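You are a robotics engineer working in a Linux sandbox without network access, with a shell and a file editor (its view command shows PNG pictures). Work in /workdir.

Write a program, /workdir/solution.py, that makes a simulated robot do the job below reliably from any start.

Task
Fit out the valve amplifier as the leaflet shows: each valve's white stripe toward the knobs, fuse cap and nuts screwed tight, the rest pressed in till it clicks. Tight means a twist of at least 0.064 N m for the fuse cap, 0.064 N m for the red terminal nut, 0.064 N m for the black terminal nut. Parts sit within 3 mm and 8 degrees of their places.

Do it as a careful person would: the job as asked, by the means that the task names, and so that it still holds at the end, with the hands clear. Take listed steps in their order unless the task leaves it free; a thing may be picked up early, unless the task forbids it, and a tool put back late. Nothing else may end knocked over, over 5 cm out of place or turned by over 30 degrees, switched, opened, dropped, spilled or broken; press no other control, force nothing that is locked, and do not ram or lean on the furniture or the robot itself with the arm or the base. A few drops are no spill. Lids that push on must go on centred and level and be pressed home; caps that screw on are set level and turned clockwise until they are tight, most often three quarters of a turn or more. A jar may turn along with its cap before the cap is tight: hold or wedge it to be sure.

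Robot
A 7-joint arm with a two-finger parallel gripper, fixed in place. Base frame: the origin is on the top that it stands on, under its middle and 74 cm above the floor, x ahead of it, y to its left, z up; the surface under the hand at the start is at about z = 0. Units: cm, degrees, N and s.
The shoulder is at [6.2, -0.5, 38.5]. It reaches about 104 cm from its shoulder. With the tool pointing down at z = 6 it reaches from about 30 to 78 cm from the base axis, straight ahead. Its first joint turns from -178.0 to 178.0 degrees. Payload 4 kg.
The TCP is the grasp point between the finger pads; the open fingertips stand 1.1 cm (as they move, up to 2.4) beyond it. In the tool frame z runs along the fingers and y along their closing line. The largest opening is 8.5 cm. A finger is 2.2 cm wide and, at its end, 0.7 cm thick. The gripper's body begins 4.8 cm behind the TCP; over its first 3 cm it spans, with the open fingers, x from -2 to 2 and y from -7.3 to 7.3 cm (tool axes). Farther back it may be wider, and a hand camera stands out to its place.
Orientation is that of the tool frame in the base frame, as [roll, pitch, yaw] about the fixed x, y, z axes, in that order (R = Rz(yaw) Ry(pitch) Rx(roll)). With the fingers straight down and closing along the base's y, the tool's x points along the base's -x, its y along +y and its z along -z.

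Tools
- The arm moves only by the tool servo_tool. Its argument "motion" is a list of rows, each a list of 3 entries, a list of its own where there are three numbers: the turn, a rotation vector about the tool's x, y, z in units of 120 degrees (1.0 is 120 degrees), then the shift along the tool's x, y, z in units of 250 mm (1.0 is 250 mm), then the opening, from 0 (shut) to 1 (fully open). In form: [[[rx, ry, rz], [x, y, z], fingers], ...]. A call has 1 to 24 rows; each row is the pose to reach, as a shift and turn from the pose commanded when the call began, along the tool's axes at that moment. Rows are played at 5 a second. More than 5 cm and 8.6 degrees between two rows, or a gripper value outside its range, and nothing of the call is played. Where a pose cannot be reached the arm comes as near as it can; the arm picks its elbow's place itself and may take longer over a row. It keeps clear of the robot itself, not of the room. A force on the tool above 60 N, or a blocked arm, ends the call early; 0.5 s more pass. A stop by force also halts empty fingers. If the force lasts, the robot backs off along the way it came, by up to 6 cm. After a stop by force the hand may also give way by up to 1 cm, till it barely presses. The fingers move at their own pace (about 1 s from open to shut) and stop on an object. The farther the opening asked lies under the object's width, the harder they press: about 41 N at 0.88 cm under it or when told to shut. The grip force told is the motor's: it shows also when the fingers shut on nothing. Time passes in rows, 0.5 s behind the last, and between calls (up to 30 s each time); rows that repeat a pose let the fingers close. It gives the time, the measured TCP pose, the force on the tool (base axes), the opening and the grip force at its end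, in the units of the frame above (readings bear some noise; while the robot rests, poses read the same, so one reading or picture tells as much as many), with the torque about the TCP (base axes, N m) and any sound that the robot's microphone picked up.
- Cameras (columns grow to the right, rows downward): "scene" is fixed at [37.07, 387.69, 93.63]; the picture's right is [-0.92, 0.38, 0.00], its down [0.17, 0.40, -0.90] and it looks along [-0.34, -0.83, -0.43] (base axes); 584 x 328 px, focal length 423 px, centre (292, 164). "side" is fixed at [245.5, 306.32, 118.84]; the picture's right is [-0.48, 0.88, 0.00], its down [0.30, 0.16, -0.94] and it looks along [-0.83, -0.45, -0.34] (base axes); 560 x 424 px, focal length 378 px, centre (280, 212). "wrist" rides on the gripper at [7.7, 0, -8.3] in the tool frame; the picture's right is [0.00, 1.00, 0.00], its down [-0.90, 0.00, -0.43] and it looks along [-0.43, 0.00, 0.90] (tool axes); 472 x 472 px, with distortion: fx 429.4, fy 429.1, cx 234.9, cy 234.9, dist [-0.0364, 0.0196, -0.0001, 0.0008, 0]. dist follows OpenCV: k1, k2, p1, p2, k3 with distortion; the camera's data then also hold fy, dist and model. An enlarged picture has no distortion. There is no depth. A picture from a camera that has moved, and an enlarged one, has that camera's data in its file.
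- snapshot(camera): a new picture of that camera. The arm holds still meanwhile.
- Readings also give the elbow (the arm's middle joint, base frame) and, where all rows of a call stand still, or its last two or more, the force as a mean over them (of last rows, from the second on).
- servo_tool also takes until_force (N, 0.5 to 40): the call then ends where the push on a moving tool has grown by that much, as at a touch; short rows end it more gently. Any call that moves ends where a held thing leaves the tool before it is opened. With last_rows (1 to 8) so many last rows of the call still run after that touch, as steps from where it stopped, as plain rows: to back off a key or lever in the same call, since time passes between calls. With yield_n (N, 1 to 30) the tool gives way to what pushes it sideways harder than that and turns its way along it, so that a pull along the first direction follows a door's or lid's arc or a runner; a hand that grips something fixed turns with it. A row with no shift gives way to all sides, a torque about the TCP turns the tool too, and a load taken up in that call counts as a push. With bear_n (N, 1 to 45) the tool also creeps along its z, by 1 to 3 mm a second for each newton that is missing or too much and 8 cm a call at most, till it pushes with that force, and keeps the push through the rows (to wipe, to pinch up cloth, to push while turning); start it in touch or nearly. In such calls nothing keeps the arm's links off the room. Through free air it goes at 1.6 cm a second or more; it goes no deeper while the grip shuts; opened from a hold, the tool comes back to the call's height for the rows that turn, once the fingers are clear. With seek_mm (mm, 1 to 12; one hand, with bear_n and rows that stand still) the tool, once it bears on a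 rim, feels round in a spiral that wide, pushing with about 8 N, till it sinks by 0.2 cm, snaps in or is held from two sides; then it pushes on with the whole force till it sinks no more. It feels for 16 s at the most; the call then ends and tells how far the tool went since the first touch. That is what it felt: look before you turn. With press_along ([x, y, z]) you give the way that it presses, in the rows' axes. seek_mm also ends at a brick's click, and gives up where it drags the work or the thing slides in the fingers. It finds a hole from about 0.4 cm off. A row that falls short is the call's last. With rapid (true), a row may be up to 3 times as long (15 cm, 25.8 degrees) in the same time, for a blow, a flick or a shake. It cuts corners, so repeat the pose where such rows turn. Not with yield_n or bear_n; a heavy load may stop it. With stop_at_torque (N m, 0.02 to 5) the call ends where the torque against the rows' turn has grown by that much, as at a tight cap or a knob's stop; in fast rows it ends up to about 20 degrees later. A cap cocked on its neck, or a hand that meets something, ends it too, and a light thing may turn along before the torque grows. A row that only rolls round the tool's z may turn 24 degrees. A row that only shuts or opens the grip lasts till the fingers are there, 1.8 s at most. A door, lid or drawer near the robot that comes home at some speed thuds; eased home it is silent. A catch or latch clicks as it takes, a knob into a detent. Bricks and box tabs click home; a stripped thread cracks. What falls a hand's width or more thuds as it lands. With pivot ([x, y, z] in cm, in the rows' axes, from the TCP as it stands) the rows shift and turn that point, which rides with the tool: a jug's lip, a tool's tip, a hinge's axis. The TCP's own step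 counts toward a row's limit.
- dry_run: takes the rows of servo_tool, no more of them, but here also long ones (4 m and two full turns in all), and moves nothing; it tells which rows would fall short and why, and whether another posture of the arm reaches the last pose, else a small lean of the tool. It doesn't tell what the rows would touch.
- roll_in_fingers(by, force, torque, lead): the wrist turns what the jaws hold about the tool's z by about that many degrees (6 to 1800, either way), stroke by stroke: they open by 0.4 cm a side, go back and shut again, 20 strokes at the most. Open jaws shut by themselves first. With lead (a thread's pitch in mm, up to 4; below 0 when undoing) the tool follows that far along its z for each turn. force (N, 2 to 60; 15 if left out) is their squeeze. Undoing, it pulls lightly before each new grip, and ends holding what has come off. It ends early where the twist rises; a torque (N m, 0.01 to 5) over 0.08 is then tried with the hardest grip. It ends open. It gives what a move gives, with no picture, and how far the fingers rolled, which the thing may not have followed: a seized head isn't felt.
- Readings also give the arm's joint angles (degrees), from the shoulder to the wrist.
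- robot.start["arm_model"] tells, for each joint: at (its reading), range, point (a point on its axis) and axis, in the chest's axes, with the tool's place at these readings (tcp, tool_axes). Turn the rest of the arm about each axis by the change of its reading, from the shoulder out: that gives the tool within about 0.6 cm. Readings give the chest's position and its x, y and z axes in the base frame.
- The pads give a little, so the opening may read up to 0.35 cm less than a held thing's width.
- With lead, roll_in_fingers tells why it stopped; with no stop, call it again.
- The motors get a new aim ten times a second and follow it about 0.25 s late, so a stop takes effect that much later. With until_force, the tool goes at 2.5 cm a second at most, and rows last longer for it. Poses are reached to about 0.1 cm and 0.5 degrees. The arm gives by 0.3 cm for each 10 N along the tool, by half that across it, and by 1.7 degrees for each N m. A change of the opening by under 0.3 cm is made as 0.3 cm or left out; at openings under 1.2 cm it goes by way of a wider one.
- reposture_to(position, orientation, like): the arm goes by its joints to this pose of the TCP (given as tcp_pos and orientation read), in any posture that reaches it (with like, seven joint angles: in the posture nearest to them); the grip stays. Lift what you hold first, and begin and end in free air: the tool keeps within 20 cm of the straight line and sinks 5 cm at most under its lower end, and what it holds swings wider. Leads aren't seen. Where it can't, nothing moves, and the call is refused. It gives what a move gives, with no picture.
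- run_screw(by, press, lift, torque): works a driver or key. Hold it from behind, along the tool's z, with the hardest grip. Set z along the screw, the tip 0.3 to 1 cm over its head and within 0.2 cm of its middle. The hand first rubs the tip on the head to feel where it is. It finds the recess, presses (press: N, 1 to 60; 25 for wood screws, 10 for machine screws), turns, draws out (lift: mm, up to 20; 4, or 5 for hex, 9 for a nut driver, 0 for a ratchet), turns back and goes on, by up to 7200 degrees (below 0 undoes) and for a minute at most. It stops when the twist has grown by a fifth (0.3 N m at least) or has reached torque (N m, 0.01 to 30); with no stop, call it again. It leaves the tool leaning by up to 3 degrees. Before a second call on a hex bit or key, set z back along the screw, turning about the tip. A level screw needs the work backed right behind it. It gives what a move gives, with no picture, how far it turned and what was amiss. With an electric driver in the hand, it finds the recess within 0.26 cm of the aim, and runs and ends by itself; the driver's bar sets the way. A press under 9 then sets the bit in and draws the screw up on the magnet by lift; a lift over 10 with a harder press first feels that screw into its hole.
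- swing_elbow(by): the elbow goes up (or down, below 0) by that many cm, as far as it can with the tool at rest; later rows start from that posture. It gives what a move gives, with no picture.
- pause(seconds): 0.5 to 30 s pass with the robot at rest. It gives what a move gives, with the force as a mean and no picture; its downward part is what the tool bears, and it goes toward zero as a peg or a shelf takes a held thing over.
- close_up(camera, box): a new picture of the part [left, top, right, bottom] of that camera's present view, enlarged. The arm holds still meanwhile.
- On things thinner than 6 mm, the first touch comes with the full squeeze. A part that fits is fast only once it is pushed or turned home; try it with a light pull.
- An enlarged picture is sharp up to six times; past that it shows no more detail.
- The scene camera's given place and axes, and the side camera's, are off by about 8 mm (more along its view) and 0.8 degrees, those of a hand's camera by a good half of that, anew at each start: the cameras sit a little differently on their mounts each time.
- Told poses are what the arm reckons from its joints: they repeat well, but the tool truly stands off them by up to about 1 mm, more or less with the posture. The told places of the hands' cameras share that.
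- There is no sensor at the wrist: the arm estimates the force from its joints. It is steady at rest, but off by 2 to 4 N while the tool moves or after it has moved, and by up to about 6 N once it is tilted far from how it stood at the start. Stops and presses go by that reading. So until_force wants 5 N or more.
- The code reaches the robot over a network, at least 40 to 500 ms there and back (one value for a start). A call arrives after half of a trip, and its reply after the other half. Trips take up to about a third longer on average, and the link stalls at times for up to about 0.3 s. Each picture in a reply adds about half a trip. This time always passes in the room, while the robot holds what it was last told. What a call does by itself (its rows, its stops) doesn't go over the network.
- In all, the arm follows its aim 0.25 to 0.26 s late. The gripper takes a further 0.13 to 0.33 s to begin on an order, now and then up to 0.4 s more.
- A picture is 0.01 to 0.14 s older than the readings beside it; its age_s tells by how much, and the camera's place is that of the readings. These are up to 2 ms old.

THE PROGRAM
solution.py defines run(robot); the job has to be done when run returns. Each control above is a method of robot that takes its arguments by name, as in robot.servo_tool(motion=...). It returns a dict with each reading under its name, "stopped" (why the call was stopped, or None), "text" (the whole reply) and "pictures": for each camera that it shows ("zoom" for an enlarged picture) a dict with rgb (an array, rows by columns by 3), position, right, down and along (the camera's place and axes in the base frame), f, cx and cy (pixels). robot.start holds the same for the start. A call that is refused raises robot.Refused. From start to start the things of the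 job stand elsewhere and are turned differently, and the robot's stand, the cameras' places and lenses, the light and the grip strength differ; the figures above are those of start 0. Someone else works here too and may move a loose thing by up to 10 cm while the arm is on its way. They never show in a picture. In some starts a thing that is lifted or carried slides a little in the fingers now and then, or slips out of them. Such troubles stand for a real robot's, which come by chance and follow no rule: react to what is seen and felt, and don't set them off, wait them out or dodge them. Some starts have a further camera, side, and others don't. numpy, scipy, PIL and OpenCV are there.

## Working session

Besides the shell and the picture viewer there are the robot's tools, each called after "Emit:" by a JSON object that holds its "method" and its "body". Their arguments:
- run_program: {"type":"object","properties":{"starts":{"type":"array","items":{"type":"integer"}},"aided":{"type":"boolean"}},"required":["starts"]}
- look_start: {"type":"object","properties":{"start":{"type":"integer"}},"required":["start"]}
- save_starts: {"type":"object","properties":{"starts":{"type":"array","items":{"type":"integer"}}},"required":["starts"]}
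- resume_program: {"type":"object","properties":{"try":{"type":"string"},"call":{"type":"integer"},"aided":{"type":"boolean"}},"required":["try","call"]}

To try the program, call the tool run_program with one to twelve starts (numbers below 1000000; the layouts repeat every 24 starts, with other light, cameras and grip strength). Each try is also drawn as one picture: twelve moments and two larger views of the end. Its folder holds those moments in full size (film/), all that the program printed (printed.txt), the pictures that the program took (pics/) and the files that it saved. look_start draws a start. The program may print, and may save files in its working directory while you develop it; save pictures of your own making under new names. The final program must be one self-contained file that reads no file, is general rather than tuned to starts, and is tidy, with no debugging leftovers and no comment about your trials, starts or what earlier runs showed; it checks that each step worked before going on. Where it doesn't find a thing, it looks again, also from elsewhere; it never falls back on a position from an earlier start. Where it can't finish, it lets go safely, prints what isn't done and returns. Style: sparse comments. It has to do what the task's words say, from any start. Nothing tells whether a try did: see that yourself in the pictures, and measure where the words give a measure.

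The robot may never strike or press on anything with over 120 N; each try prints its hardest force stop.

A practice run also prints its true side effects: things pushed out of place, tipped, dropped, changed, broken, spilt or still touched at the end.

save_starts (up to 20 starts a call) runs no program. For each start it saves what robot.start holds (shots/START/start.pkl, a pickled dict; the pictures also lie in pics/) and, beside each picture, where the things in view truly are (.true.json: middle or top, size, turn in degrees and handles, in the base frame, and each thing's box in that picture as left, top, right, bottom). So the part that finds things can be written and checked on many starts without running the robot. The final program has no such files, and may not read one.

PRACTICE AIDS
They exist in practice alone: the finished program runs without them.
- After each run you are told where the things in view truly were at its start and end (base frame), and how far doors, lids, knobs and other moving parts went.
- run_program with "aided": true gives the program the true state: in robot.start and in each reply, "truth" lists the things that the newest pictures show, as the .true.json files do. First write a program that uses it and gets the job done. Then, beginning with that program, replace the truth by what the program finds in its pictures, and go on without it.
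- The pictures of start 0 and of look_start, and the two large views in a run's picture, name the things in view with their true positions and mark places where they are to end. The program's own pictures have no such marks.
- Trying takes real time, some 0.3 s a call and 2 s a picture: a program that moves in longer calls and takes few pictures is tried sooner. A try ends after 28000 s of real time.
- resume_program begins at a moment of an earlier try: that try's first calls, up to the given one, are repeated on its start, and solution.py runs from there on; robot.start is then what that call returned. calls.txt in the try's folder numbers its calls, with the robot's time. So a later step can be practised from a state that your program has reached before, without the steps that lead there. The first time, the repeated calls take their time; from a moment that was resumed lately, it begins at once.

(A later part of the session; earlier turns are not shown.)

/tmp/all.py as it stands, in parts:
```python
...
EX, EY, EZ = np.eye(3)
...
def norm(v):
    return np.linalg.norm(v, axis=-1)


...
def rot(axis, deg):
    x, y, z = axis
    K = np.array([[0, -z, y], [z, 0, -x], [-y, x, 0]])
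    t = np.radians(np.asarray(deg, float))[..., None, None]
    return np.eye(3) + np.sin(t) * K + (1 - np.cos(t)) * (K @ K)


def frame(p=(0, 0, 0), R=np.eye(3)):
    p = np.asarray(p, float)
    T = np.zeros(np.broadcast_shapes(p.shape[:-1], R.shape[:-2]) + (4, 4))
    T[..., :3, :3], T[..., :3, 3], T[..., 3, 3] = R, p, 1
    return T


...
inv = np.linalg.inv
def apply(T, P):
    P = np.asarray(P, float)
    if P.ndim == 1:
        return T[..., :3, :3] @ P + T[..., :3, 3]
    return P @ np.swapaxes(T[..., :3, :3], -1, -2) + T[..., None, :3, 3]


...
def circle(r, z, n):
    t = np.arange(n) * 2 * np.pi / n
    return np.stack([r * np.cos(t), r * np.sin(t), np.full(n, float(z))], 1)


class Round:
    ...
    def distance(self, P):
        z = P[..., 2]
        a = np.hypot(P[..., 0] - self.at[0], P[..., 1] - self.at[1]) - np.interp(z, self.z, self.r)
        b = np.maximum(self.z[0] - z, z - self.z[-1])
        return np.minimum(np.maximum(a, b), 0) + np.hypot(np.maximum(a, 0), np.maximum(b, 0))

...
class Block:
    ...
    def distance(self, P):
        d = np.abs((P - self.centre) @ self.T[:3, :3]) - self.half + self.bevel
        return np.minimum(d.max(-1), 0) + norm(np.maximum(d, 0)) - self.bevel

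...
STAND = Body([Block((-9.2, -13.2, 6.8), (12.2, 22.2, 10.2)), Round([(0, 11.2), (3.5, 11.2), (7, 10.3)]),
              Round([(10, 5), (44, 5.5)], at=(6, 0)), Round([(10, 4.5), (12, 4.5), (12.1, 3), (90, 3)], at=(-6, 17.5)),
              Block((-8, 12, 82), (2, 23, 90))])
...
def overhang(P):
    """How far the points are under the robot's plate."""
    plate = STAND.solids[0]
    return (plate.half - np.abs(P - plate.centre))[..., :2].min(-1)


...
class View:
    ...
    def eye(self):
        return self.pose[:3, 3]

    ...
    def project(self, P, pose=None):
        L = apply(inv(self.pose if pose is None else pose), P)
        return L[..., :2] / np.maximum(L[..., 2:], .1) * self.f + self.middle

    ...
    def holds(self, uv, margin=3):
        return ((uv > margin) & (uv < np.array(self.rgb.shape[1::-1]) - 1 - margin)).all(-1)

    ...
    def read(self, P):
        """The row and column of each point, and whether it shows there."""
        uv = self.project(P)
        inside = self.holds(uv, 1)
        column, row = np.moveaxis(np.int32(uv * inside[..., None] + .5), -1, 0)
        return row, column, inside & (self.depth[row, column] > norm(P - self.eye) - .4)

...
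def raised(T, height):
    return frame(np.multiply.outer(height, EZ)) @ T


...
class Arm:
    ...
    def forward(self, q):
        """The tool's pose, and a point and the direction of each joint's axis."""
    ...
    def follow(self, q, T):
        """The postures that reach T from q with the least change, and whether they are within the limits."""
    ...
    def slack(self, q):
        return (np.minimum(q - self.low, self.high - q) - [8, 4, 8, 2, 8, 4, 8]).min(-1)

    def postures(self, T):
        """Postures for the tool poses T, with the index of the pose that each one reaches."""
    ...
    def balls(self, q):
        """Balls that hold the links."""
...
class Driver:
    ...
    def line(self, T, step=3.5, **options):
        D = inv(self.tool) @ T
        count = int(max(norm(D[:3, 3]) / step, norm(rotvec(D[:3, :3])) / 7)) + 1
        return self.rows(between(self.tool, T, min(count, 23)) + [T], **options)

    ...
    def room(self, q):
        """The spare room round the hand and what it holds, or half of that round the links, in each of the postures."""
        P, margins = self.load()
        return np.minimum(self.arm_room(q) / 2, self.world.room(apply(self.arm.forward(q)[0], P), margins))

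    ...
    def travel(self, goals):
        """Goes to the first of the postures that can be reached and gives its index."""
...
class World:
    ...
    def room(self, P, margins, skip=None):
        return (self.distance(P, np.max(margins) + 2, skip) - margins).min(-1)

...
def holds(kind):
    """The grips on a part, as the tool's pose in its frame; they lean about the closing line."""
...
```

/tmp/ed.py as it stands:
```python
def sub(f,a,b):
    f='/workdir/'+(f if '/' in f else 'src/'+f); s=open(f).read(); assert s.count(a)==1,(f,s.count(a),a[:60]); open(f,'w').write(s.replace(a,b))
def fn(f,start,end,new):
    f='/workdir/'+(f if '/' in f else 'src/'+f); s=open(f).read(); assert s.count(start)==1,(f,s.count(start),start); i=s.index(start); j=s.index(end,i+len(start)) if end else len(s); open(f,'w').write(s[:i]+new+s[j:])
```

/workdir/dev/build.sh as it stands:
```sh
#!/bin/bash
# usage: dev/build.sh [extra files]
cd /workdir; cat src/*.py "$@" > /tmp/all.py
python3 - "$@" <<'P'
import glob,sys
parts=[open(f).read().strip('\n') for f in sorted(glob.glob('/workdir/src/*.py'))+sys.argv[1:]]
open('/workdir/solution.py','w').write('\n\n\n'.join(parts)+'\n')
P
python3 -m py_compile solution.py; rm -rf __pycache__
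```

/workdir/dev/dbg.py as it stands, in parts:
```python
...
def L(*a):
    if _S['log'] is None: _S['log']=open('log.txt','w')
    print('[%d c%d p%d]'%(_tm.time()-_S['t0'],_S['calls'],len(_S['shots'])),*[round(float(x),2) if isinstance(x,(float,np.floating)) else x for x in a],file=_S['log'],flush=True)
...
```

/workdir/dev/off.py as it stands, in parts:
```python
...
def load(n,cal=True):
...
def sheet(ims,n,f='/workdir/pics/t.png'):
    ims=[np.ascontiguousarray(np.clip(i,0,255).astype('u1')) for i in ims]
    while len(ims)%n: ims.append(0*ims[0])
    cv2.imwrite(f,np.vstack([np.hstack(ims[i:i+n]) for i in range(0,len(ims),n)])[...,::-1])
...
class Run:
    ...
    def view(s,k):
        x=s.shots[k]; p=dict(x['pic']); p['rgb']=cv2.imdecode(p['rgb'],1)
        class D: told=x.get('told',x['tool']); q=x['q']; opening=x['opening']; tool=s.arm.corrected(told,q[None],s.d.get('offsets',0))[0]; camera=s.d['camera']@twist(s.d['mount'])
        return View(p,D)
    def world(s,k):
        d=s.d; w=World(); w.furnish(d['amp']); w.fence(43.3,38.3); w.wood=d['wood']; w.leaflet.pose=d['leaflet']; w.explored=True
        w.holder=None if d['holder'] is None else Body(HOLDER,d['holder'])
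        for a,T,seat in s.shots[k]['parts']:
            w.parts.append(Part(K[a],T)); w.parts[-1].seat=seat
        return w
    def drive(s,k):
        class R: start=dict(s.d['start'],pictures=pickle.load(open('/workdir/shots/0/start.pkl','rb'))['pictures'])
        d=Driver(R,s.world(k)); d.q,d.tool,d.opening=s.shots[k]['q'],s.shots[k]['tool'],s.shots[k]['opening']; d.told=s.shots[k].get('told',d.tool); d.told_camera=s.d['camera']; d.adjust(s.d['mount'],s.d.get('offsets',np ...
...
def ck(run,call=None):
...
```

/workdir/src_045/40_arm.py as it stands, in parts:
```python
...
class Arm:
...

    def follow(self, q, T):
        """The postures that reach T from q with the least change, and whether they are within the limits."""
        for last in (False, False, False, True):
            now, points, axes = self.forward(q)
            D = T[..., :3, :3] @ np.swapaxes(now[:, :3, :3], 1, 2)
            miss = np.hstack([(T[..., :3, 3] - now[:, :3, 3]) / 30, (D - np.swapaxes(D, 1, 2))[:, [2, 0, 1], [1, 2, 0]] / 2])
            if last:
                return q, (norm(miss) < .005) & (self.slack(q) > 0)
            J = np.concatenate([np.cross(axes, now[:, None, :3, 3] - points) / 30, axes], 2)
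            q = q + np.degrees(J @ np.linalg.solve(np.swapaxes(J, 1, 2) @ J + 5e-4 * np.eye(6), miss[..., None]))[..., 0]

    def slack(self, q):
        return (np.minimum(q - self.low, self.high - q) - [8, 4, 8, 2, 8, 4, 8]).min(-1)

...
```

View /workdir/pics/t.png

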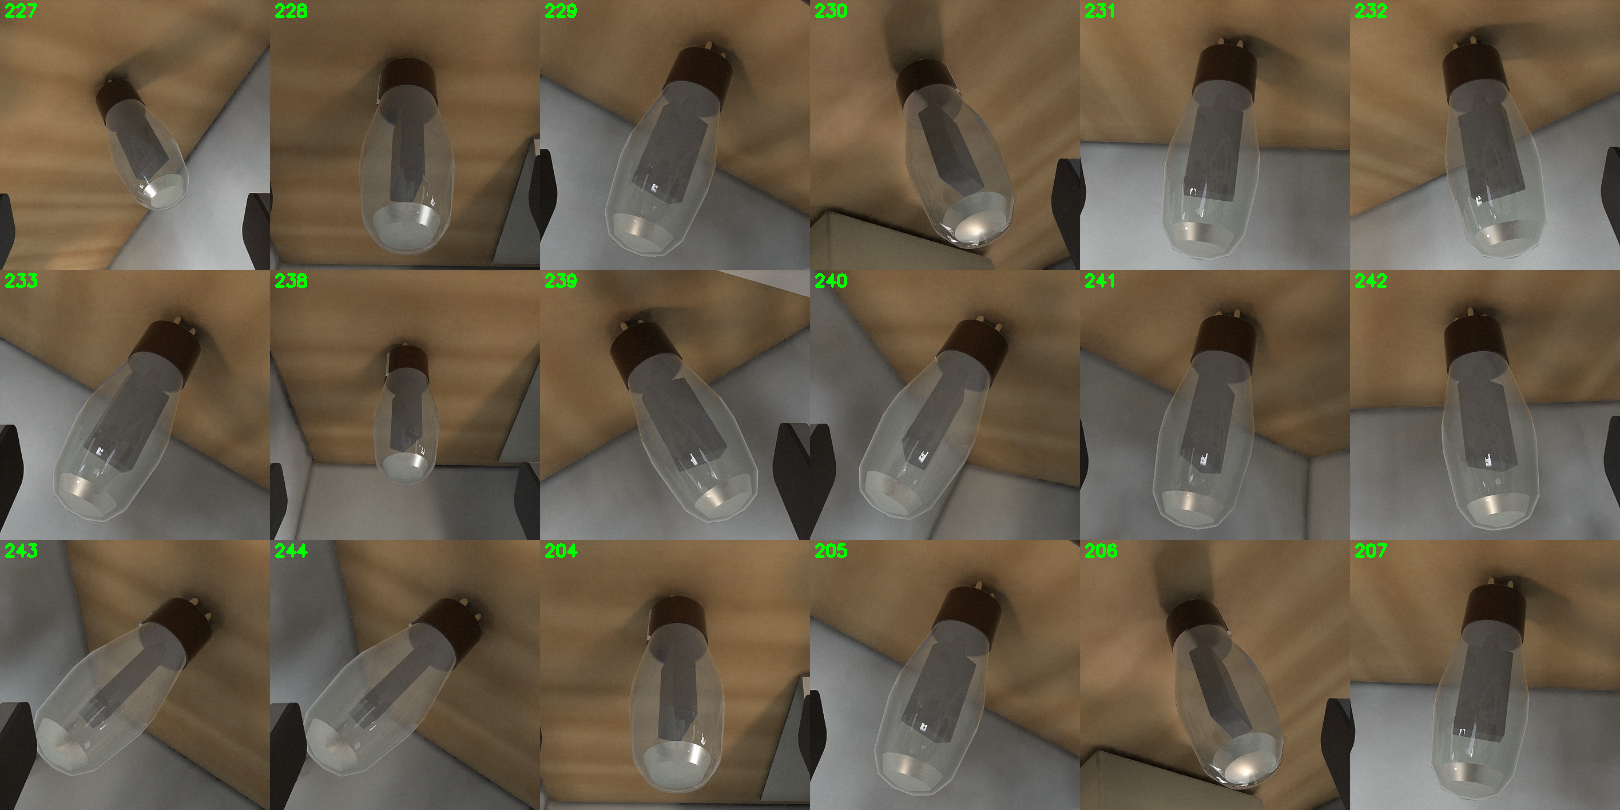

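```bash
cd /workdir; awk -F'[c ]' '$3>=725' runs/045_start30517/log.txt | grep -v "refit\|stripe" | cut -c1-190 | head -24; export OMP_NUM_THREADS=1; python3 -c "
exec(open('dev/off.py').read())
d=ck('045_start30517')
print(d.q,d.tool[:3,3],d.room(d.q[None]))
for p in d.world.parts:
    if not p.seat: print(p.kind.name,p.middle,apply(inv(d.world.amp.pose),p.middle),round(p.tilt),round(p.score,2),p.checked,overhang(p.middle))
"
```

```text
[1253 c725 p85] FITTED red terminal nut True dz 0.0 [24.22 10.01  7.07] 0.0
[1253 c725 p85] STEP black terminal nut (13.8, -6.8)
[1262 c730 p87] EXAMINE black terminal nut [ 22.33 -16.71   0.85] score 1.05 [ 22.23 -16.71   0.86] 0.0 False
[1264 c730 p87]  plan 4.2 goal [24.22  5.21  6.22] 0 hold [0.71 0.   3.11] lean 17/18 open 2.2 2.2
[1281 c746 p89]  took w 1.89 1.89
[1283 c748 p89]      servo_tool {} [23.07, -16.45, 20.63] F [2.0, -0.2, 0.3] w 0.68 heard: thud stopped in row 3: the held thing left the tool; the commanded pose is now the measured one
[1283 c748 p89] TROUBLE the black terminal nut slipped out
[1350 c789 p108] SURVEY
[1350 c789 p108] STEP black terminal nut (13.8, -6.8)
[1378 c789 p108] TROUBLE no place to look from
[1391 c790 p108] STEP black terminal nut (13.8, -6.8)
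[1442 c790 p108] TROUBLE no place to look from
[1442 c790 p108] STEP black terminal nut (13.8, -6.8)
[1496 c790 p108] TROUBLE no place to look from
[1496 c790 p108] STEP black terminal nut (13.8, -6.8)
[1558 c790 p108] TROUBLE no place to look from
[1558 c790 p108] STEP black terminal nut (13.8, -6.8)
[1615 c790 p108] TROUBLE no place to look from
[1615 c790 p108] STEP black terminal nut (13.8, -6.8)
[1673 c790 p108] TROUBLE no place to look from
[1673 c790 p108] STEP black terminal nut (13.8, -6.8)
[1731 c790 p108] TROUBLE no place to look from
[1731 c790 p108] STEP black terminal nut (13.8, -6.8)
[1779 c790 p108] TROUBLE no place to look from
[ 43.8  52.9  -3.3 101.2  18.2  85.7 141.9] [27.48  9.66 20.32] [2.]
valve shield [ 6.81 53.11  2.05] [-34.09 -24.24   2.05] 90 1.09 False -30.91252216901813
valve shield [11.77 32.    2.05] [-12.98 -19.26   2.05] 90 1.05 False -9.80258095153923
medium valve [24.35 49.18  1.84] [-30.17  -6.7    1.84] 88 1.02 False -26.980862027518636
large valve [51.27 51.43  2.13] [-32.43  20.23   2.13] 86 0.86 False -39.07482662076933
small valve [52.87 62.73  1.45] [-43.73  21.83   1.44] 91 0.96 False -40.674322484072476
small valve [40.57 60.08  1.45] [-41.08   9.53   1.44] 91 0.95 False -37.88254511681235
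large valve [50.6  43.81  2.13] [-24.81  19.56   2.13] 86 0.78 False -38.402114627599076
large knob [19.39 -6.06  0.92] [ 25.07 -11.63   0.92] 0 1.12 False -7.188250794094355
small knob [45.15 17.28  0.9 ] [ 1.72 14.13  0.9 ] 0 1.08 False -32.95055458913458
lamp lens [28.11 41.01  0.75] [-22.    -2.93   0.75] 0 1.03 False -18.812252597502248
black terminal nut [ -3.27 -23.37   0.95] [ 42.4  -34.27   0.95] 90 1.58 False -10.170119486424515
large valve [-8.97 28.36  5.85] [ -9.33 -40.     5.85] 0 0.45 False -6.156654027051307
black terminal nut [38.08 28.21  6.55] [-9.2   7.05  6.54] 90 1.35 False -25.881993519979535
```

```bash
cd /workdir && export OMP_NUM_THREADS=1; python3 -c "
exec(open('dev/off.py').read())
r=Run('045_start30517')
P=np.array([-3.27,-23.37,.95]); ims=[]
for k in range(89,108):
    v=r.view(k); uv=v.project(P)
    if v.holds(uv):
        im=v.rgb.copy(); cv2.circle(im,tuple(np.int32(uv)),16,(0,255,0),1); ims.append(cv2.resize(im,(400,400))); print(k)
sheet(ims,min(4,len(ims)))
"; tail -5 runs/045_start30517/printed.txt
```

```text
93
Not done: black terminal nut, lamp lens, large knob, small knob, small valve, small valve, valve shield, valve shield, medium valve, large valve, large valve
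```

View /workdir/pics/t.png

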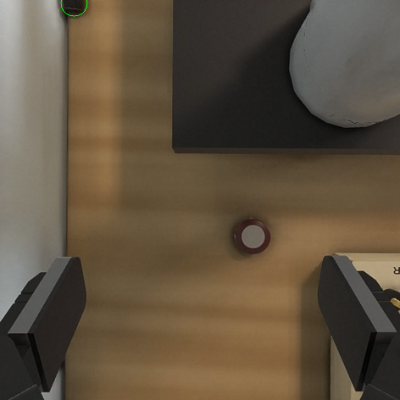

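```bash
cd /workdir; sed -n 100,103p runs/045_start30517/calls.txt | cut -c1-200; grep -h stray runs/045_*/log.txt | awk '{k=$5; n[k]++; if($7>5)b[k]++; if($7>10)c[k]++} END{for(k in n)print k,n[k],b[k]+0,c[k]+0}'; grep stray runs/045_*/log.txt | awk '$8>8 || $10<1.2' | sed 's/runs.045_start//; s/.log.txt//' | head -40
```

```text
100 229.7 s servo_tool
101 231.3 s servo_tool
102 232.8 s servo_tool
103 234.4 s servo_tool
line 46 7 6
feel_in 2 0 0
screw_on 49 0 0
glide 21 6 5
grip 34 0 0
190343:[625 c356 p67]     stray glide 17 23.01 room 4.0
190343:[739 c429 p82]     stray line 5 2.46 room 4.0
190343:[764 c447 p84]     stray screw_on 8 2.51 room 4.0
190343:[784 c455 p84]     stray screw_on 14 1.64 room 4.0
190343:[796 c461 p84]     stray screw_on 14 1.72 room 4.0
190343:[831 c477 p84]     stray screw_on 14 1.58 room 4.0
190343:[877 c497 p84]     stray screw_on 11 1.8 room 4.0
190343:[1019 c573 p89]     stray glide 7 2.03 room 4.0
190343:[1926 c988 p108]     stray line 13 2.29 room 4.0
190343:[1930 c993 p109]     stray line 3 0.28 room -1.68
190343:[1930 c994 p109]     stray line 2 0.04 room -1.69
190343:[1931 c995 p109]     stray line 2 0.08 room -1.69
190343:[1931 c996 p109]     stray line 2 0.09 room -1.65
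190343:[1933 c997 p109]     stray grip 2 0.48 room -1.29
190343:[2430 c1301 p149]     stray glide 17 19.5 room 4.0
190343:[2707 c1498 p177]     stray line 5 1.53 room 4.0
190343:[2735 c1519 p178]     stray glide 8 1.71 room 4.0
20:[742 c417 p87]     stray line 5 1.83 room 4.0
20:[775 c440 p89]     stray screw_on 14 2.84 room 4.0
20:[904 c509 p90]     stray screw_on 15 2.01 room 4.0
20:[1353 c755 p104]     stray screw_on 5 1.85 room 4.0
20:[1573 c846 p104]     stray screw_on 13 0.22 room 0.88
20:[1575 c847 p104]     stray grip 2 0.09 room 0.81
20:[1658 c874 p104]     stray grip 2 0.06 room 0.96
20:[1698 c891 p104]     stray screw_on 13 0.16 room 0.94
20:[1700 c892 p104]     stray grip 2 0.0 room 0.94
20:[1896 c1009 p118]     stray line 4 3.72 room 4.0
20:[2263 c1258 p157]     stray line 5 0.34 room -1.06
20:[2945 c1714 p223]     stray line 10 16.56 room 4.0
20:[2955 c1725 p225]     stray line 5 8.21 room 4.0
21:[1606 c795 p98]     stray line 3 0.08 room -1.64
21:[1606 c796 p98]     stray line 2 0.08 room -1.63
21:[1607 c797 p98]     stray line 2 0.17 room -1.49
21:[1608 c798 p98]     stray line 2 0.47 room -1.21
21:[1609 c799 p98]     stray grip 2 0.46 room -1.48
21:[1612 c801 p99]     stray line 5 23.24 room 4.0
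21:[1859 c944 p119]     stray line 5 3.4 room 4.0
22:[1506 c760 p97]     stray screw_on 18 1.52 room 4.0
22:[2546 c1338 p170]     stray line 6 2.8 room 4.0
23:[388 c179 p45]     stray glide 1 1.67 room 4.0
```

```bash
cd /workdir && grep stray runs/045_*/log.txt | awk '$7>5 || $9<0' | sed 's/runs.045_start//; s/.log.txt//' | head -50; for x in "190343 345 360" "21 785 803" "20 1708 1727"; do set -- $x; echo == $1; awk -F'[c ]' -v a=$2 -v b=$3 '$3>=a && $3<=b' runs/045_start$1/log.txt | cut -c1-170; done
```

```text
190343:[625 c356 p67]     stray glide 17 23.01 room 4.0
190343:[1930 c993 p109]     stray line 3 0.28 room -1.68
190343:[1930 c994 p109]     stray line 2 0.04 room -1.69
190343:[1931 c995 p109]     stray line 2 0.08 room -1.69
190343:[1931 c996 p109]     stray line 2 0.09 room -1.65
190343:[1933 c997 p109]     stray grip 2 0.48 room -1.29
190343:[2430 c1301 p149]     stray glide 17 19.5 room 4.0
20:[2263 c1258 p157]     stray line 5 0.34 room -1.06
20:[2945 c1714 p223]     stray line 10 16.56 room 4.0
20:[2955 c1725 p225]     stray line 5 8.21 room 4.0
21:[1606 c795 p98]     stray line 3 0.08 room -1.64
21:[1606 c796 p98]     stray line 2 0.08 room -1.63
21:[1607 c797 p98]     stray line 2 0.17 room -1.49
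21:[1608 c798 p98]     stray line 2 0.47 room -1.21
21:[1609 c799 p98]     stray grip 2 0.46 room -1.48
21:[1612 c801 p99]     stray line 5 23.24 room 4.0
23:[401 c187 p45]     stray glide 10 6.24 room 4.0
23:[1819 c892 p106]     stray line 5 19.97 room 3.09
30517:[503 c270 p55]     stray line 5 19.32 room 0.62
4811:[2407 c1311 p163]     stray line 6 16.54 room 1.07
512008:[357 c157 p43]     stray line 5 0.39 room -1.97
512008:[357 c158 p43]     stray line 2 0.07 room -1.92
512008:[359 c159 p43]     stray grip 2 0.0 room -1.92
512008:[362 c161 p44]     stray line 5 10.81 room 4.0
512008:[445 c209 p49]     stray glide 24 26.2 room 4.0
512008:[1965 c991 p99]     stray glide 9 11.59 room 4.0
77202:[0 c1 p0]     stray line 3 0.1 room -1.11
77202:[0 c2 p0]     stray grip 2 0.0 room -1.11
864129:[681 c363 p71]     stray line 4 0.6 room -2.61
864129:[682 c364 p71]     stray line 2 0.39 room -3.04
864129:[683 c365 p71]     stray grip 2 0.0 room -3.04
864129:[2577 c1298 p156]     stray glide 24 16.16 room 4.0
== 190343
[625 c356 p67]     stray glide 17 23.01 room 4.0
== 21
[1592 c787 p97]    refit large knob 0.5 share 0.92 [ -0.21 -27.49   0.97] 0.0
[1592 c787 p97]    refit large knob 0.15 share 0.9 [ -0.22 -27.49   0.95] 0.0
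[1592 c787 p97]    refit small knob 0.5 share 0.21 [ -0.28 -27.43   1.04] 0.0
[1592 c787 p97]    refit small knob 0.15 share 0.16 [ -0.33 -27.41   0.92] 0.0
[1592 c787 p97] EXAMINE large knob [ -0.36 -27.41   0.92] score 1.06 [ -0.22 -27.49   0.95] 0.0 False
[1595 c787 p97]  plan 2.9 goal [29.37 -4.9   5.92] 0 hold [0.34 0.   2.9 ] lean 10/9 open 2.2 2.2
[1603 c791 p98]    refit large knob 0.2 share 0.96 [ -0.21 -27.46   0.94] 0.0
[1606 c795 p98]     stray line 3 0.08 room -1.64
[1606 c796 p98]     stray line 2 0.08 room -1.63
[1607 c797 p98]     stray line 2 0.17 room -1.49
[1608 c798 p98]     stray line 2 0.47 room -1.21
[1609 c799 p98]     stray grip 2 0.46 room -1.48
[1610 c800 p99]  took w 3.28 3.38
[1612 c801 p99]     stray line 5 23.24 room 4.0
== 20
[2939 c1711 p223]    refit large valve 0.5 share 0.87 [52.78 60.77  1.99] 86.2
[2939 c1711 p223]    refit large valve 0.15 share 0.76 [52.75 60.77  2.05] 85.8
[2939 c1711 p223] EXAMINE large valve [52.42 61.11  2.13] score 1.0 [52.75 60.77  2.05] 85.8 False
[2939 c1711 p223]  plan 3.1 goal [ 43.03 -15.94  -0.  ] 0 hold [0.49 0.   8.04] lean 40/44 open 2.2 2.2
[2945 c1714 p223]     stray line 10 16.56 room 4.0
[2945 c1715 p224]    refit large valve 0.2 share 0.78 [52.85 60.85  2.07] 85.8
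[2952 c1724 p225]  took w 4.44 4.44
[2955 c1725 p225]     stray line 5 8.21 room 4.0
```

```bash
cd /workdir && export OMP_NUM_THREADS=1; cat > /tmp/a.py <<'E'
exec(open('dev/off.py').read())
for run,ks in (('21',[97,98]),('20',[223,224]),('23',[105]),('30517',[54]),('4811',[162]),('512008',[42,43]),('864129',[70,71]),('190343',[108,109])):
    r=Run('045_start'+run)
    for k in ks:
        d=r.drive(k); m,rad=d.arm.balls(d.q[None]); w=d.world
        ds=[(b.distance(m,20)-rad).min() for b in (STAND,w.walls,w.amp,w.leaflet)]
        print(run,k,r.shots[k]['call'],d.q.round(),d.tool[:3,3].round(),'room',np.round(ds,1),'ball',(STAND.distance(m,20)-rad).argmin(),'slack',round(d.arm.slack(d.q)))
print(d.arm.low,d.arm.high)
E
python3 /tmp/a.py
```

```text
21 97 791 [-92.  48.  -0. 136. -78. -10. -26.] [  0. -28.   5.] room [ 4.7  1.1 13.  13. ] ball 6 slack 7
21 98 800 [-96.  52.  -5. 136. -71. -14. -33.] [  0. -28.   3.] room [ 4.8 -1.6 13.  13. ] ball 6 slack 7
20 223 1715 [ 30.  70. -35.  82. 120.  16.  94.] [52. 59.  7.] room [ 5.9 13.  13.  13. ] ball 6 slack 47
20 224 1724 [ 28.  77. -39.  80. 129.  20.  90.] [52. 59.  3.] room [ 6.5 13.  10.9 12.9] ball 6 slack 38
23 105 891 [ -74.   55.   27.  137. -106.   13.  -12.] [ -1. -26.   3.] room [ 4.9  3.3 13.  13. ] ball 6 slack 6
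30517 54 269 [  2.  56.  28. 120.  71. -15.  69.] [ 47. -18.   3.] room [ 5.   5.1 13.  13. ] ball 6 slack 23
4811 162 1310 [ 38.  63. -38. 126. 132.  32.  77.] [21. 41.  3.] room [ 5.3 13.  13.  13. ] ball 6 slack 17
512008 42 153 [-107.   50.  -22.  126.  -54.  -25.   92.] [  3. -45.   7.] room [ 4.8  1.1 13.  13. ] ball 6 slack 17
512008 43 160 [-109.   57.  -25.  125.  -48.  -31.   88.] [  3. -45.   4.] room [ 5.  -2.3 13.  13. ] ball 6 slack 18
864129 70 359 [-93.  47.   1. 138. -73.  -9. -28.] [ -1. -26.   5.] room [ 4.8  1.2 13.  13. ] ball 6 slack 5
864129 71 366 [-100.   52.   -8.  138.  -64.  -18.  -38.] [ -1. -26.   3.] room [ 4.9 -3.1 13.  13. ] ball 6 slack 5
190343 108 989 [-84.  48.  13. 137. 101.  -1. 142.] [ -0. -26.   5.] room [ 4.8  3.9 13.  13. ] ball 6 slack 6
190343 109 998 [-96.  52.  -2. 136. 107.  11. 137.] [ -0. -26.   3.] room [ 4.8 -1.4 13.  13. ] ball 6 slack 7
[-175. -126. -175.    2. -175. -117. -175.] [175. 126. 175. 145. 175. 117. 175.]
```

```bash
cd /workdir && cat > dev/sing.py <<'E'
def work(drive):
    out=[]; rng=np.random.default_rng(int(abs(drive.robot.start['joint angles'][0]*10))); t0=_tm.time()
    while _tm.time()-t0<600:
        r,h=rng.uniform(25,62),rng.uniform(-50,60)
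        T=frame((6+r*np.cos(np.radians(h)),r*np.sin(np.radians(h)),rng.uniform(17,22)),rot(EZ,rng.uniform(0,360))@rot(EY,180+rng.uniform(0,50))@rot(EZ,rng.uniform(0,360)))
        k,q=drive.arm.postures(T[None])
        if not len(k): continue
        q=q[(np.abs(q[:,5])<50)&(q[:,1]>0)&(q[:,0]<105)]
        if not len(q): continue
        m,rad=drive.arm.balls(q)
        q=q[(drive.room(q)>1.5)&((drive.world.walls.distance(m,40)-rad).min(1)>14)]
        if not len(q): continue
        g=q[rng.integers(len(q))]
        if not drive.arm.follow(drive.arm.follow(g[None],raised(T,6))[0],raised(T,12))[1][0]: continue
        try:
            drive.travel([g])
            for dz,step,o in ((12,3.5,{}),(-12,1,dict(until_force=10)),(12,1,{})):
                q0,T0=drive.q,drive.tool; drive.line(raised(T0,dz),step,**o); out.append((q0,T0,dz,step,drive.q,drive.tool))
        except Trouble as t: L('T',str(t)[:100])
    _pk.dump(out,open('sing.pkl','wb'))
E
dev/build.sh dev/dbg.py dev/sing.py
```

```text
(no output)
```

Emit:
{"method": "run_program", "body": {"starts": [0,2]}}

```text
start 0: the program ran to its end; ended at 1435 s after 364 calls; force stops 0; side effects: none; picture: runs/046_start0/film.png
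truly, at the start (base frame, cm): fuse middle [47.1, 5.5, 1.6], turned -135.0 degrees; transformer cover middle [15.4, -35.3, 2.9], turned -49.0 degrees; small valve middle [62.5, 18.8, 1.4], turned -2.0 degrees; small valve middle [73.5, 5.9, 1.4], turned -126.0 degrees; valve shield middle [19.7, 8.4, 2.1], turned 17.0 degrees; valve shield middle [35.9, 18.4, 2.1], turned 38.0 degrees; medium valve middle [49.9, -6.9, 1.8], turned -84.0 degrees; large valve middle [65.5, 12.7, 5.9], turned 139.0 degrees; large valve middle [51.8, 19.7, 2.0], turned -84.0 degrees; valve holder middle [54.5, 7.8, 0.8], turned -135.0 degrees; leaflet middle [47.6, -27.8, 13.3], turned -135.0 degrees; thumb wheel middle [68.9, 13.8, 0.4], turned -135.0 degrees; amplifier chassis middle [28.3, -8.5, 5.3], turned -135.0 degrees; tailpiece middle [70.9, 19.9, 0.6], turned -135.0 degrees
truly, at the end (base frame, cm): fuse middle [47.1, 5.5, 1.6], turned -135.0 degrees; transformer cover middle [25.6, -44.2, 2.9], turned -113.0 degrees; transformer cover middle [15.4, -35.3, 2.9], turned -49.0 degrees; capacitor middle [6.2, -17.4, 1.8], turned -60.0 degrees; capacitor middle [13.9, -25.9, 1.8], turned -114.0 degrees; fuse cap middle [2.8, -24.9, 1.2], turned -178.0 degrees; red terminal nut middle [-6.8, -25.0, 0.9], turned 166.0 degrees; black terminal nut middle [18.5, -53.9, 0.9], turned -139.0 degrees; lamp lens middle [30.8, 28.9, 0.8], turned 19.0 degrees; large knob middle [7.6, -40.3, 0.9], turned 163.0 degrees; small knob middle [27.4, -29.0, 0.9], turned 25.0 degrees; small valve middle [73.5, 5.9, 1.4], turned -126.0 degrees; valve shield middle [19.7, 8.4, 2.1], turned 17.0 degrees; valve shield middle [35.9, 18.4, 2.1], turned 38.0 degrees; medium valve middle [49.9, -6.9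, 1.8], turned -84.0 degrees; large valve middle [65.5, 12.7, 5.9], turned 139.0 degrees
Not done: transformer cover, transformer cover, capacitor, capacitor, fuse, fuse cap, red terminal nut, black terminal nut, lamp lens, large knob, small knob, small valve, small valve, valve shield, valve shield, medium valve, large valve, large valve

start 2: the program ran to its end; ended at 1448 s after 385 calls; force stops 0; side effects: none; picture: runs/046_start2/film.png
truly, at the start (base frame, cm): transformer cover middle [29.1, -50.4, 2.9], turned -35.0 degrees; lamp lens middle [43.4, 20.8, 0.8], turned 35.0 degrees; small valve middle [32.2, 31.2, 1.4], turned -112.0 degrees; valve shield middle [72.0, -9.1, 2.1], turned -82.0 degrees; valve shield middle [31.2, 16.2, 2.1], turned -145.0 degrees; medium valve middle [50.3, 15.9, 1.8], turned 106.0 degrees; large valve middle [70.8, 6.8, 2.1], turned -162.0 degrees; large valve middle [55.7, -3.1, 6.3], turned -135.0 degrees; orange knob middle [59.0, 23.6, 0.8], turned -135.0 degrees; black knob middle [61.2, 33.6, 0.8], turned -135.0 degrees; black knob middle [63.1, 27.7, 0.8], turned -135.0 degrees; switch tip middle [63.2, 19.4, 0.9], turned -135.0 degrees; orange knob middle [67.2, 31.8, 0.8], turned -135.0 degrees; cap nut middle [67.3, 23.5, 0.8], turned -135.0 degrees
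truly, at the end (base frame, cm): fuse middle [50.6, 2.0, 1.6], turned -135.0 degrees; transformer cover middle [17.6, -34.1, 2.9], turned -133.0 degrees; transformer cover middle [29.1, -50.4, 2.9], turned -35.0 degrees; capacitor middle [18.0, -49.4, 1.8], turned 141.0 degrees; capacitor middle [1.4, -28.1, 1.8], turned 146.0 degrees; fuse cap middle [42.3, -20.1, 1.2], turned 110.0 degrees; red terminal nut middle [22.4, -45.7, 0.9], turned -67.0 degrees; black terminal nut middle [9.4, -24.7, 0.9], turned -175.0 degrees; lamp lens middle [43.4, 20.8, 0.8], turned 35.0 degrees; large knob middle [8.6, -40.2, 0.9], turned -118.0 degrees; small knob middle [48.7, -14.5, 0.9], turned 30.0 degrees; small valve middle [19.8, 6.7, 1.4], turned 30.0 degrees; valve shield middle [72.0, -9.1, 2.1], turned -82.0 degrees; valve shield middle [31.2, 16.2, 2.1], turned -145.0 degrees; medium valve middle [50.3, 15.9, 1.8], turned 106.0 degrees; large valve middle [70.8, 6.8, 2.1], turned -162.0 degrees
Not done: transformer cover, transformer cover, capacitor, capacitor, fuse, fuse cap, red terminal nut, black terminal nut, lamp lens, large knob, small knob, small valve, small valve, valve shield, valve shield, medium valve, large valve, large valve
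```

```bash
cd /workdir; export OMP_NUM_THREADS=1; cat > /tmp/a.py <<'E'
exec(open('dev/off.py').read())
rows=[]
for run in ('046_start0','046_start2'):
    r=Run(run); arm=r.arm
    for q0,T0,dz,step,q1,T1 in pickle.load(open(r.dir+'/sing.pkl','rb')):
        F=arm.forward(q0[None])[0][0]; dz=T1[2,3]-T0[2,3]
        q=q0[None]; path=[q0]
        for h in np.linspace(0,dz,49)[1:]:
            q,_=arm.follow(q,raised(F,h)); path.append(q[0])
        path=np.array(path)
        el=lambda q:arm.forward(q[None])[1][0,3]
        sw=lambda q:q[2]
        rows.append((norm(el(q1)-el(path[-1])),dz,step,np.abs(path[:,5]).min(),np.abs(np.diff(path,axis=0)).max()*4,q0,path[-1],q1))
print(len(rows))
rows.sort(key=lambda r:-r[0])
for e,dz,step,m,v,q0,p,q1 in rows[:22]: print('%.1f dz%d s%.1f min6 %d v%.1f'%(e,dz,step,m,v),q0.round(),p.round(),q1.round())
for lo,hi in ((0,8),(8,15),(15,22),(22,30),(30,99)):
    e=np.array([r[0] for r in rows if lo<=r[3]<hi]); print(lo,hi,len(e),np.percentile(e,[50,90,100]))
E
python3 /tmp/a.py
```

```text
366
5.6 dz11 s3.5 min6 46 v1.5 [  67.   42.   26.   96.  158.  -47. -153.] [  70.   32.   31.   88.  164.  -64. -158.] [  81.   37.   50.   88.  152.  -68. -148.]
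2.2 dz11 s3.5 min6 30 v4.6 [  4.  34. -58. 135. 101.  34.  47.] [-21.  22. -85. 123.  56.  39.  90.] [-21.  25. -88. 123.  60.  42.  87.]
1.6 dz12 s3.5 min6 41 v4.1 [ 65.  31. -27. 142. -85. -44.  34.] [  54.    8.  -34.  132. -124.  -43.   82.] [  44.   10.  -46.  132. -122.  -46.   79.]
1.5 dz11 s3.5 min6 28 v5.2 [ 81.  34.   2. 139. -66. -33.  95.] [  83.   12.    4.  132. -113.  -33.  150.] [  73.   12.   -8.  132. -112.  -36.  148.]
1.3 dz-12 s1.0 min6 2 v2.7 [-36.  19. -46. 132. -23.  -3. 155.] [-27.  44. -40. 139. -17. -33. 158.] [-25.  43. -37. 139. -13. -33. 154.]
1.2 dz12 s3.5 min6 29 v1.6 [  60.   46.   40.  112. -158.  -30.  -68.] [  63.   31.   42.  107. -156.  -47.  -60.] [  61.   30.   38.  107. -153.  -48.  -63.]
0.8 dz12 s3.5 min6 35 v1.6 [-10.  38.   3.  99. 159. -35.  62.] [ -7.  28.   6.  91. 163. -53.  56.] [ -5.  28.  10.  91. 161. -54.  57.]
0.8 dz12 s1.0 min6 7 v6.8 [-37.  38. -25. 141.  34. -37. -27.] [-71.  26. -67. 133.  60.  -7. -62.] [-70.  25. -66. 134.  64.  -9. -66.]
0.8 dz12 s3.5 min6 6 v1.9 [  83.   55.   61.  137.   11.    7. -100.] [ 96.  37.  78. 132.  20.  27. -93.] [ 96.  36.  77. 132.  22.  27. -95.]
0.8 dz12 s3.5 min6 21 v4.3 [  52.   49.   60.  118.  -94.   22. -131.] [  63.   43.   81.  111.  -60.   36. -159.] [  63.   44.   82.  111.  -61.   37. -159.]
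0.7 dz-12 s1.0 min6 15 v7.3 [-58.  45. -87. 123.  60.  34. 116.] [-44.  52. -63. 131. 108.  21.  76.] [-44.  51. -61. 131. 109.  20.  75.]
0.7 dz12 s3.5 min6 41 v2.8 [-39.  32. -61. 136.  54.  42.  77.] [-66.  22. -90. 123.  30.  61. 101.] [-67.  21. -90. 124.  30.  61. 102.]
0.7 dz12 s3.5 min6 40 v2.6 [ -14.   31.  -62.  131. -126.  -40.  -23.] [ -38.   23.  -89.  119. -148.  -59.   -2.] [ -38.   22.  -89.  119. -149.  -59.   -1.]
0.7 dz-12 s1.0 min6 30 v1.6 [  61.   30.   38.  107. -153.  -48.  -63.] [  59.   45.   37.  112. -154.  -30.  -72.] [  58.   44.   36.  112. -152.  -31.  -74.]
0.6 dz12 s3.5 min6 13 v8.3 [-44.  51. -62. 131. 108.  20.  76.] [-58.  44. -87. 123.  59.  33. 117.] [-58.  45. -87. 123.  60.  34. 116.]
0.6 dz12 s3.5 min6 29 v3.0 [-25.  46. -41. 108.  96.  30. 127.] [-33.  37. -54. 101.  67.  39. 156.] [-32.  36. -53. 102.  66.  38. 156.]
0.6 dz-12 s1.0 min6 21 v4.0 [  41.   10.  -22.  118. -148.  -41.  115.] [  55.   25.   -7.  129. -117.  -22.   80.] [  56.   25.   -4.  129. -119.  -21.   82.]
0.6 dz12 s3.5 min6 0 v5.0 [ -28.   42.  -22.  112. -120.    9.   53.] [ -52.   42.  -64.  106. -125.  -22.   62.] [ -52.   41.  -63.  106. -126.  -22.   63.]
0.6 dz12 s3.5 min6 20 v1.7 [-31.  53. -38. 108. 123. -20.  20.] [-27.  35. -31. 104. 130. -37.   0.] [-26.  35. -29. 104. 128. -37.   1.]
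0.5 dz-11 s1.0 min6 48 v1.8 [   4.   19.    3.  107.   -2.   70. -161.] [   4.   32.    2.  116.   -4.   49. -159.] [   3.   32.    0.  116.   -2.   49. -160.]
0.5 dz12 s3.5 min6 48 v1.6 [  28.   38.  -28.  100. -157.  -49.   93.] [  25.   28.  -32.   90. -164.  -67.   98.] [  23.   29.  -35.   90. -163.  -67.   97.]
0.5 dz11 s1.0 min6 32 v4.3 [  3.  35. -61. 135. 100.  37.  47.] [-21.  24. -87. 123.  59.  41.  88.] [-21.  23. -87. 123.  58.  40.  89.]
0 8 21 [0.3  0.77 1.29]
8 15 5 [0.3  0.53 0.63]
15 22 25 [0.14 0.59 0.76]
22 30 35 [0.18 0.48 1.51]
30 99 280 [0.15 0.36 5.65]
```

```bash
cd /workdir && export OMP_NUM_THREADS=1; cat > /tmp/a.py <<'E'
exec(open('dev/off.py').read())
for run,k,log in (('21',98,23.2),('20',224,8.2),('20',223,16.6),('23',105,20),('30517',54,19.3),('4811',162,16.5),('512008',43,10.8)):
    r=Run('045_start'+run); arm=r.arm; q0=r.shots[k]['q']; F=arm.forward(q0[None])[0][0]
    out=[]
    for n in (4,52):
        q=q0[None]; path=[]
        for h in np.linspace(0,13,n+1)[1:]: q,_=arm.follow(q,raised(F,h)); path.append(q[0])
        out.append(q[0])
    el=lambda q:arm.forward(q[None])[1][0,3]
    path=np.array(path)
    print(run,log,round(norm(el(out[0])-el(out[1])),1),q0.round(),out[1].round(),'maxabs',np.abs(path).max(0).round()[[0,2,4,6]],'min6',np.abs(path[:,5]).min().round())
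for run,k in (('190343',67),('190343',149),('512008',49),('512008',99),('864129',156),('23',45)):
    r=Run('045_start'+run); print(run,r.shots[k-1]['q'].round(),r.shots[k]['q'].round())
E
python3 /tmp/a.py
```

```text
21 23.2 2.0 [-96.  52.  -5. 136. -71. -14. -33.] [-112.   30.  -27.  134. -134.  -31.   30.] maxabs [112.  27. 134.  32.] min6 2.0
20 8.2 0.7 [ 28.  77. -39.  80. 129.  20.  90.] [ 35.  58. -24.  84.  84.   7. 119.] maxabs [ 38.  39. 129. 119.] min6 4.0
20 16.6 0.2 [ 30.  70. -35.  82. 120.  16.  94.] [ 29.  56. -38.  83.  74.  17. 135.] maxabs [ 38.  38. 119. 135.] min6 4.0
23 20 5.3 [ -74.   55.   27.  137. -106.   13.  -12.] [-52.  37.  59. 137. -43.  32. -65.] maxabs [ 82.  59. 105.  65.] min6 3.0
30517 19.3 2.3 [  2.  56.  28. 120.  71. -15.  69.] [ 15.  41.  48. 120. 123. -27.  22.] maxabs [ 15.  48. 123.  69.] min6 7.0
4811 16.5 1.0 [ 38.  63. -38. 126. 132.  32.  77.] [ 46.  35. -27. 126.  78.  10. 120.] maxabs [ 50.  38. 131. 120.] min6 6.0
512008 10.8 1.4 [-109.   57.  -25.  125.  -48.  -31.   88.] [ -97.   32.   -9.  125. -103.  -10.  137.] maxabs [109.  25. 103. 137.] min6 6.0
190343 [  38.   62.    3.   75.   -3.   44. -140.] [ -10.   36.   35.  128.  136.  -29. -130.]
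190343 [ 36.  52.  14. 134. 101. -21.  35.] [ -58.   54.   20.  100.  -20.   44. -151.]
512008 [ 13.  80. -14.  56. -19.  77. -39.] [   3.   50.   -1.  112. -147.  -60.   14.]
512008 [-25.  57.  -1. 100. -15.  38. 158.] [ -16.   41.  -26.  134. -143.  -33.  -27.]
864129 [ 29.  51.  -1.  96.   2.  33. 119.] [-100.   18.  -58.  131. -156.  -42.  130.]
23 [-63.  59.  18.  97. -78.  24. -81.] [ 68.  76.   1.  95. -86. -68.  10.]
```

```bash
cd /workdir && export OMP_NUM_THREADS=1; cat > /tmp/a.py <<'E'
exec(open('dev/off.py').read())
def sim(arm,q0,dz):
    F=arm.forward(q0[None])[0][0]; q=q0[None]; path=[q0]
    for h in np.linspace(0,dz,53)[1:]: q,_=arm.follow(q,raised(F,h)); path.append(q[0])
    path=np.array(path); now,points,axes=arm.forward(path)
    J=np.concatenate([np.cross(axes, now[:, None, :3, 3] - points) / 30, axes], 2)
    sv=np.linalg.svd(J,compute_uv=False)[:,-1]
    return path,np.abs(np.diff(path,axis=0)).max()/abs(dz)*52,sv.min(),np.abs(path[:,5]).min()
for run,k,log in (('21',98,23.2),('20',224,8.2),('20',223,16.6),('23',105,20),('30517',54,19.3),('4811',162,16.5),('512008',43,10.8)):
    r=Run('045_start'+run); p,v,sv,m=sim(r.arm,r.shots[k]['q'],13); print(run,log,'v %.1f sv %.3f min6 %.0f'%(v,sv,m))
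rows=[]
for run in ('046_start0','046_start2'):
    r=Run(run)
    for q0,T0,dz,step,q1,T1 in pickle.load(open(r.dir+'/sing.pkl','rb')):
        p,v,sv,m=sim(r.arm,q0,T1[2,3]-T0[2,3]); el=lambda q:r.arm.forward(q[None])[1][0,3]
        rows.append((sv,v,m,norm(el(q1)-el(p[-1]))))
rows.sort()
for x in rows[:14]: print(np.round(x,3))
E
python3 /tmp/a.py
```

```text
21 23.2 v 21.9 sv 0.011 min6 2
20 8.2 v 13.1 sv 0.024 min6 4
20 16.6 v 13.5 sv 0.022 min6 4
23 20 v 21.8 sv 0.016 min6 3
30517 19.3 v 11.3 sv 0.038 min6 7
4811 16.5 v 17.2 sv 0.034 min6 6
512008 10.8 v 15.9 sv 0.035 min6 6
[ 0.07  9.28 12.47  0.4 ]
[ 0.07  8.28 13.95  0.61]
[0.08 6.33 0.26 0.24]
[0.08 5.51 0.19 0.33]
[ 0.08  7.27 15.79  0.73]
[0.08 5.14 0.29 0.4 ]
[0.09 5.13 6.7  0.13]
[0.09 5.3  0.33 0.02]
[0.1  4.94 0.29 0.59]
[0.1  4.9  5.7  0.47]
[0.1  4.69 0.05 0.18]
[0.11 4.52 5.16 0.38]
[0.11 6.88 7.6  0.1 ]
[0.12 6.72 7.35 0.8 ]
```

```bash
cd /workdir; export OMP_NUM_THREADS=1; cat > /tmp/e.py <<'E'
exec(open('dev/ed.py').read())
fn('40_arm.py','    def follow(self, q, T):','    def slack(','''    def jacobian(self, q):
        now, points, axes = self.forward(q)
        return now, np.concatenate([np.cross(axes, now[:, None, :3, 3] - points) / 30, axes], 2)

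    def follow(self, q, T):
        """The postures that reach T from q with the least change, and whether they are within the limits."""
        for last in (False, False, False, True):
            now, J = self.jacobian(q)
            D = T[..., :3, :3] @ np.swapaxes(now[:, :3, :3], 1, 2)
            miss = np.hstack([(T[..., :3, 3] - now[:, :3, 3]) / 30, (D - np.swapaxes(D, 1, 2))[:, [2, 0, 1], [1, 2, 0]] / 2])
            if last:
                return q, (norm(miss) < .005) & (self.slack(q) > 0)
            q = q + np.degrees(J @ np.linalg.solve(np.swapaxes(J, 1, 2) @ J + 5e-4 * np.eye(6), miss[..., None]))[..., 0]

    def agility(self, q):
        """Falls below 1 near a singular posture, where rows can send the elbow anywhere."""
        J = self.jacobian(q)[1]
        return np.sqrt(np.abs(np.linalg.eigvalsh(np.swapaxes(J, 1, 2) @ J)[:, 0])) / .075

''')
E
python3 /tmp/e.py; cat > /tmp/a.py <<'E'
exec(open('dev/off.py').read())
for run,k in (('21',98),('20',224),('23',105),('30517',54),('4811',162),('512008',43),('864129',71),('190343',109)):
    r=Run('045_start'+run); arm=r.arm; q=r.shots[k]['q'][None]; F=arm.forward(q)[0][0]; a=[arm.agility(q)[0]]
    for s in (.2,.45,.7,1): q,_=arm.follow(q,raised(F,13*s)); a.append(arm.agility(q)[0])
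    print(run,np.array(a))
Q=np.array([s['q'] for n in ('21','20','23','4811') for s in Run('045_start'+n).shots])
a=arm.agility(Q); print(np.percentile(a,[1,5,10,25,50,75]))
for lo,hi in ((0,10),(10,20),(20,30),(30,45),(45,200)):
    m=(np.abs(Q[:,5])>=lo)&(np.abs(Q[:,5])<hi); print(lo,m.sum(),np.percentile(a[m],[0,10,50]))
E
python3 /tmp/a.py
```

```text
21 [1.36 0.36 2.13 2.46 3.06]
20 [2.22 1.99 1.62 1.09 0.59]
23 [1.25 0.18 1.86 2.6  3.52]
30517 [1.45 0.7  1.35 2.08 2.85]
4811 [3.03 2.72 2.2  1.46 0.78]
512008 [2.95 2.61 2.07 1.34 0.84]
864129 [1.78 1.13 1.15 2.08 3.08]
190343 [1.09 0.72 1.83 2.65 3.55]
[1.42 2.01 2.38 3.26 4.37 5.05]
0 3 [0.61 0.62 0.66]
10 25 [0.89 1.22 2.12]
20 277 [1.5  1.94 3.25]
30 369 [2.12 2.87 4.12]
45 357 [1.23 3.53 4.85]
```

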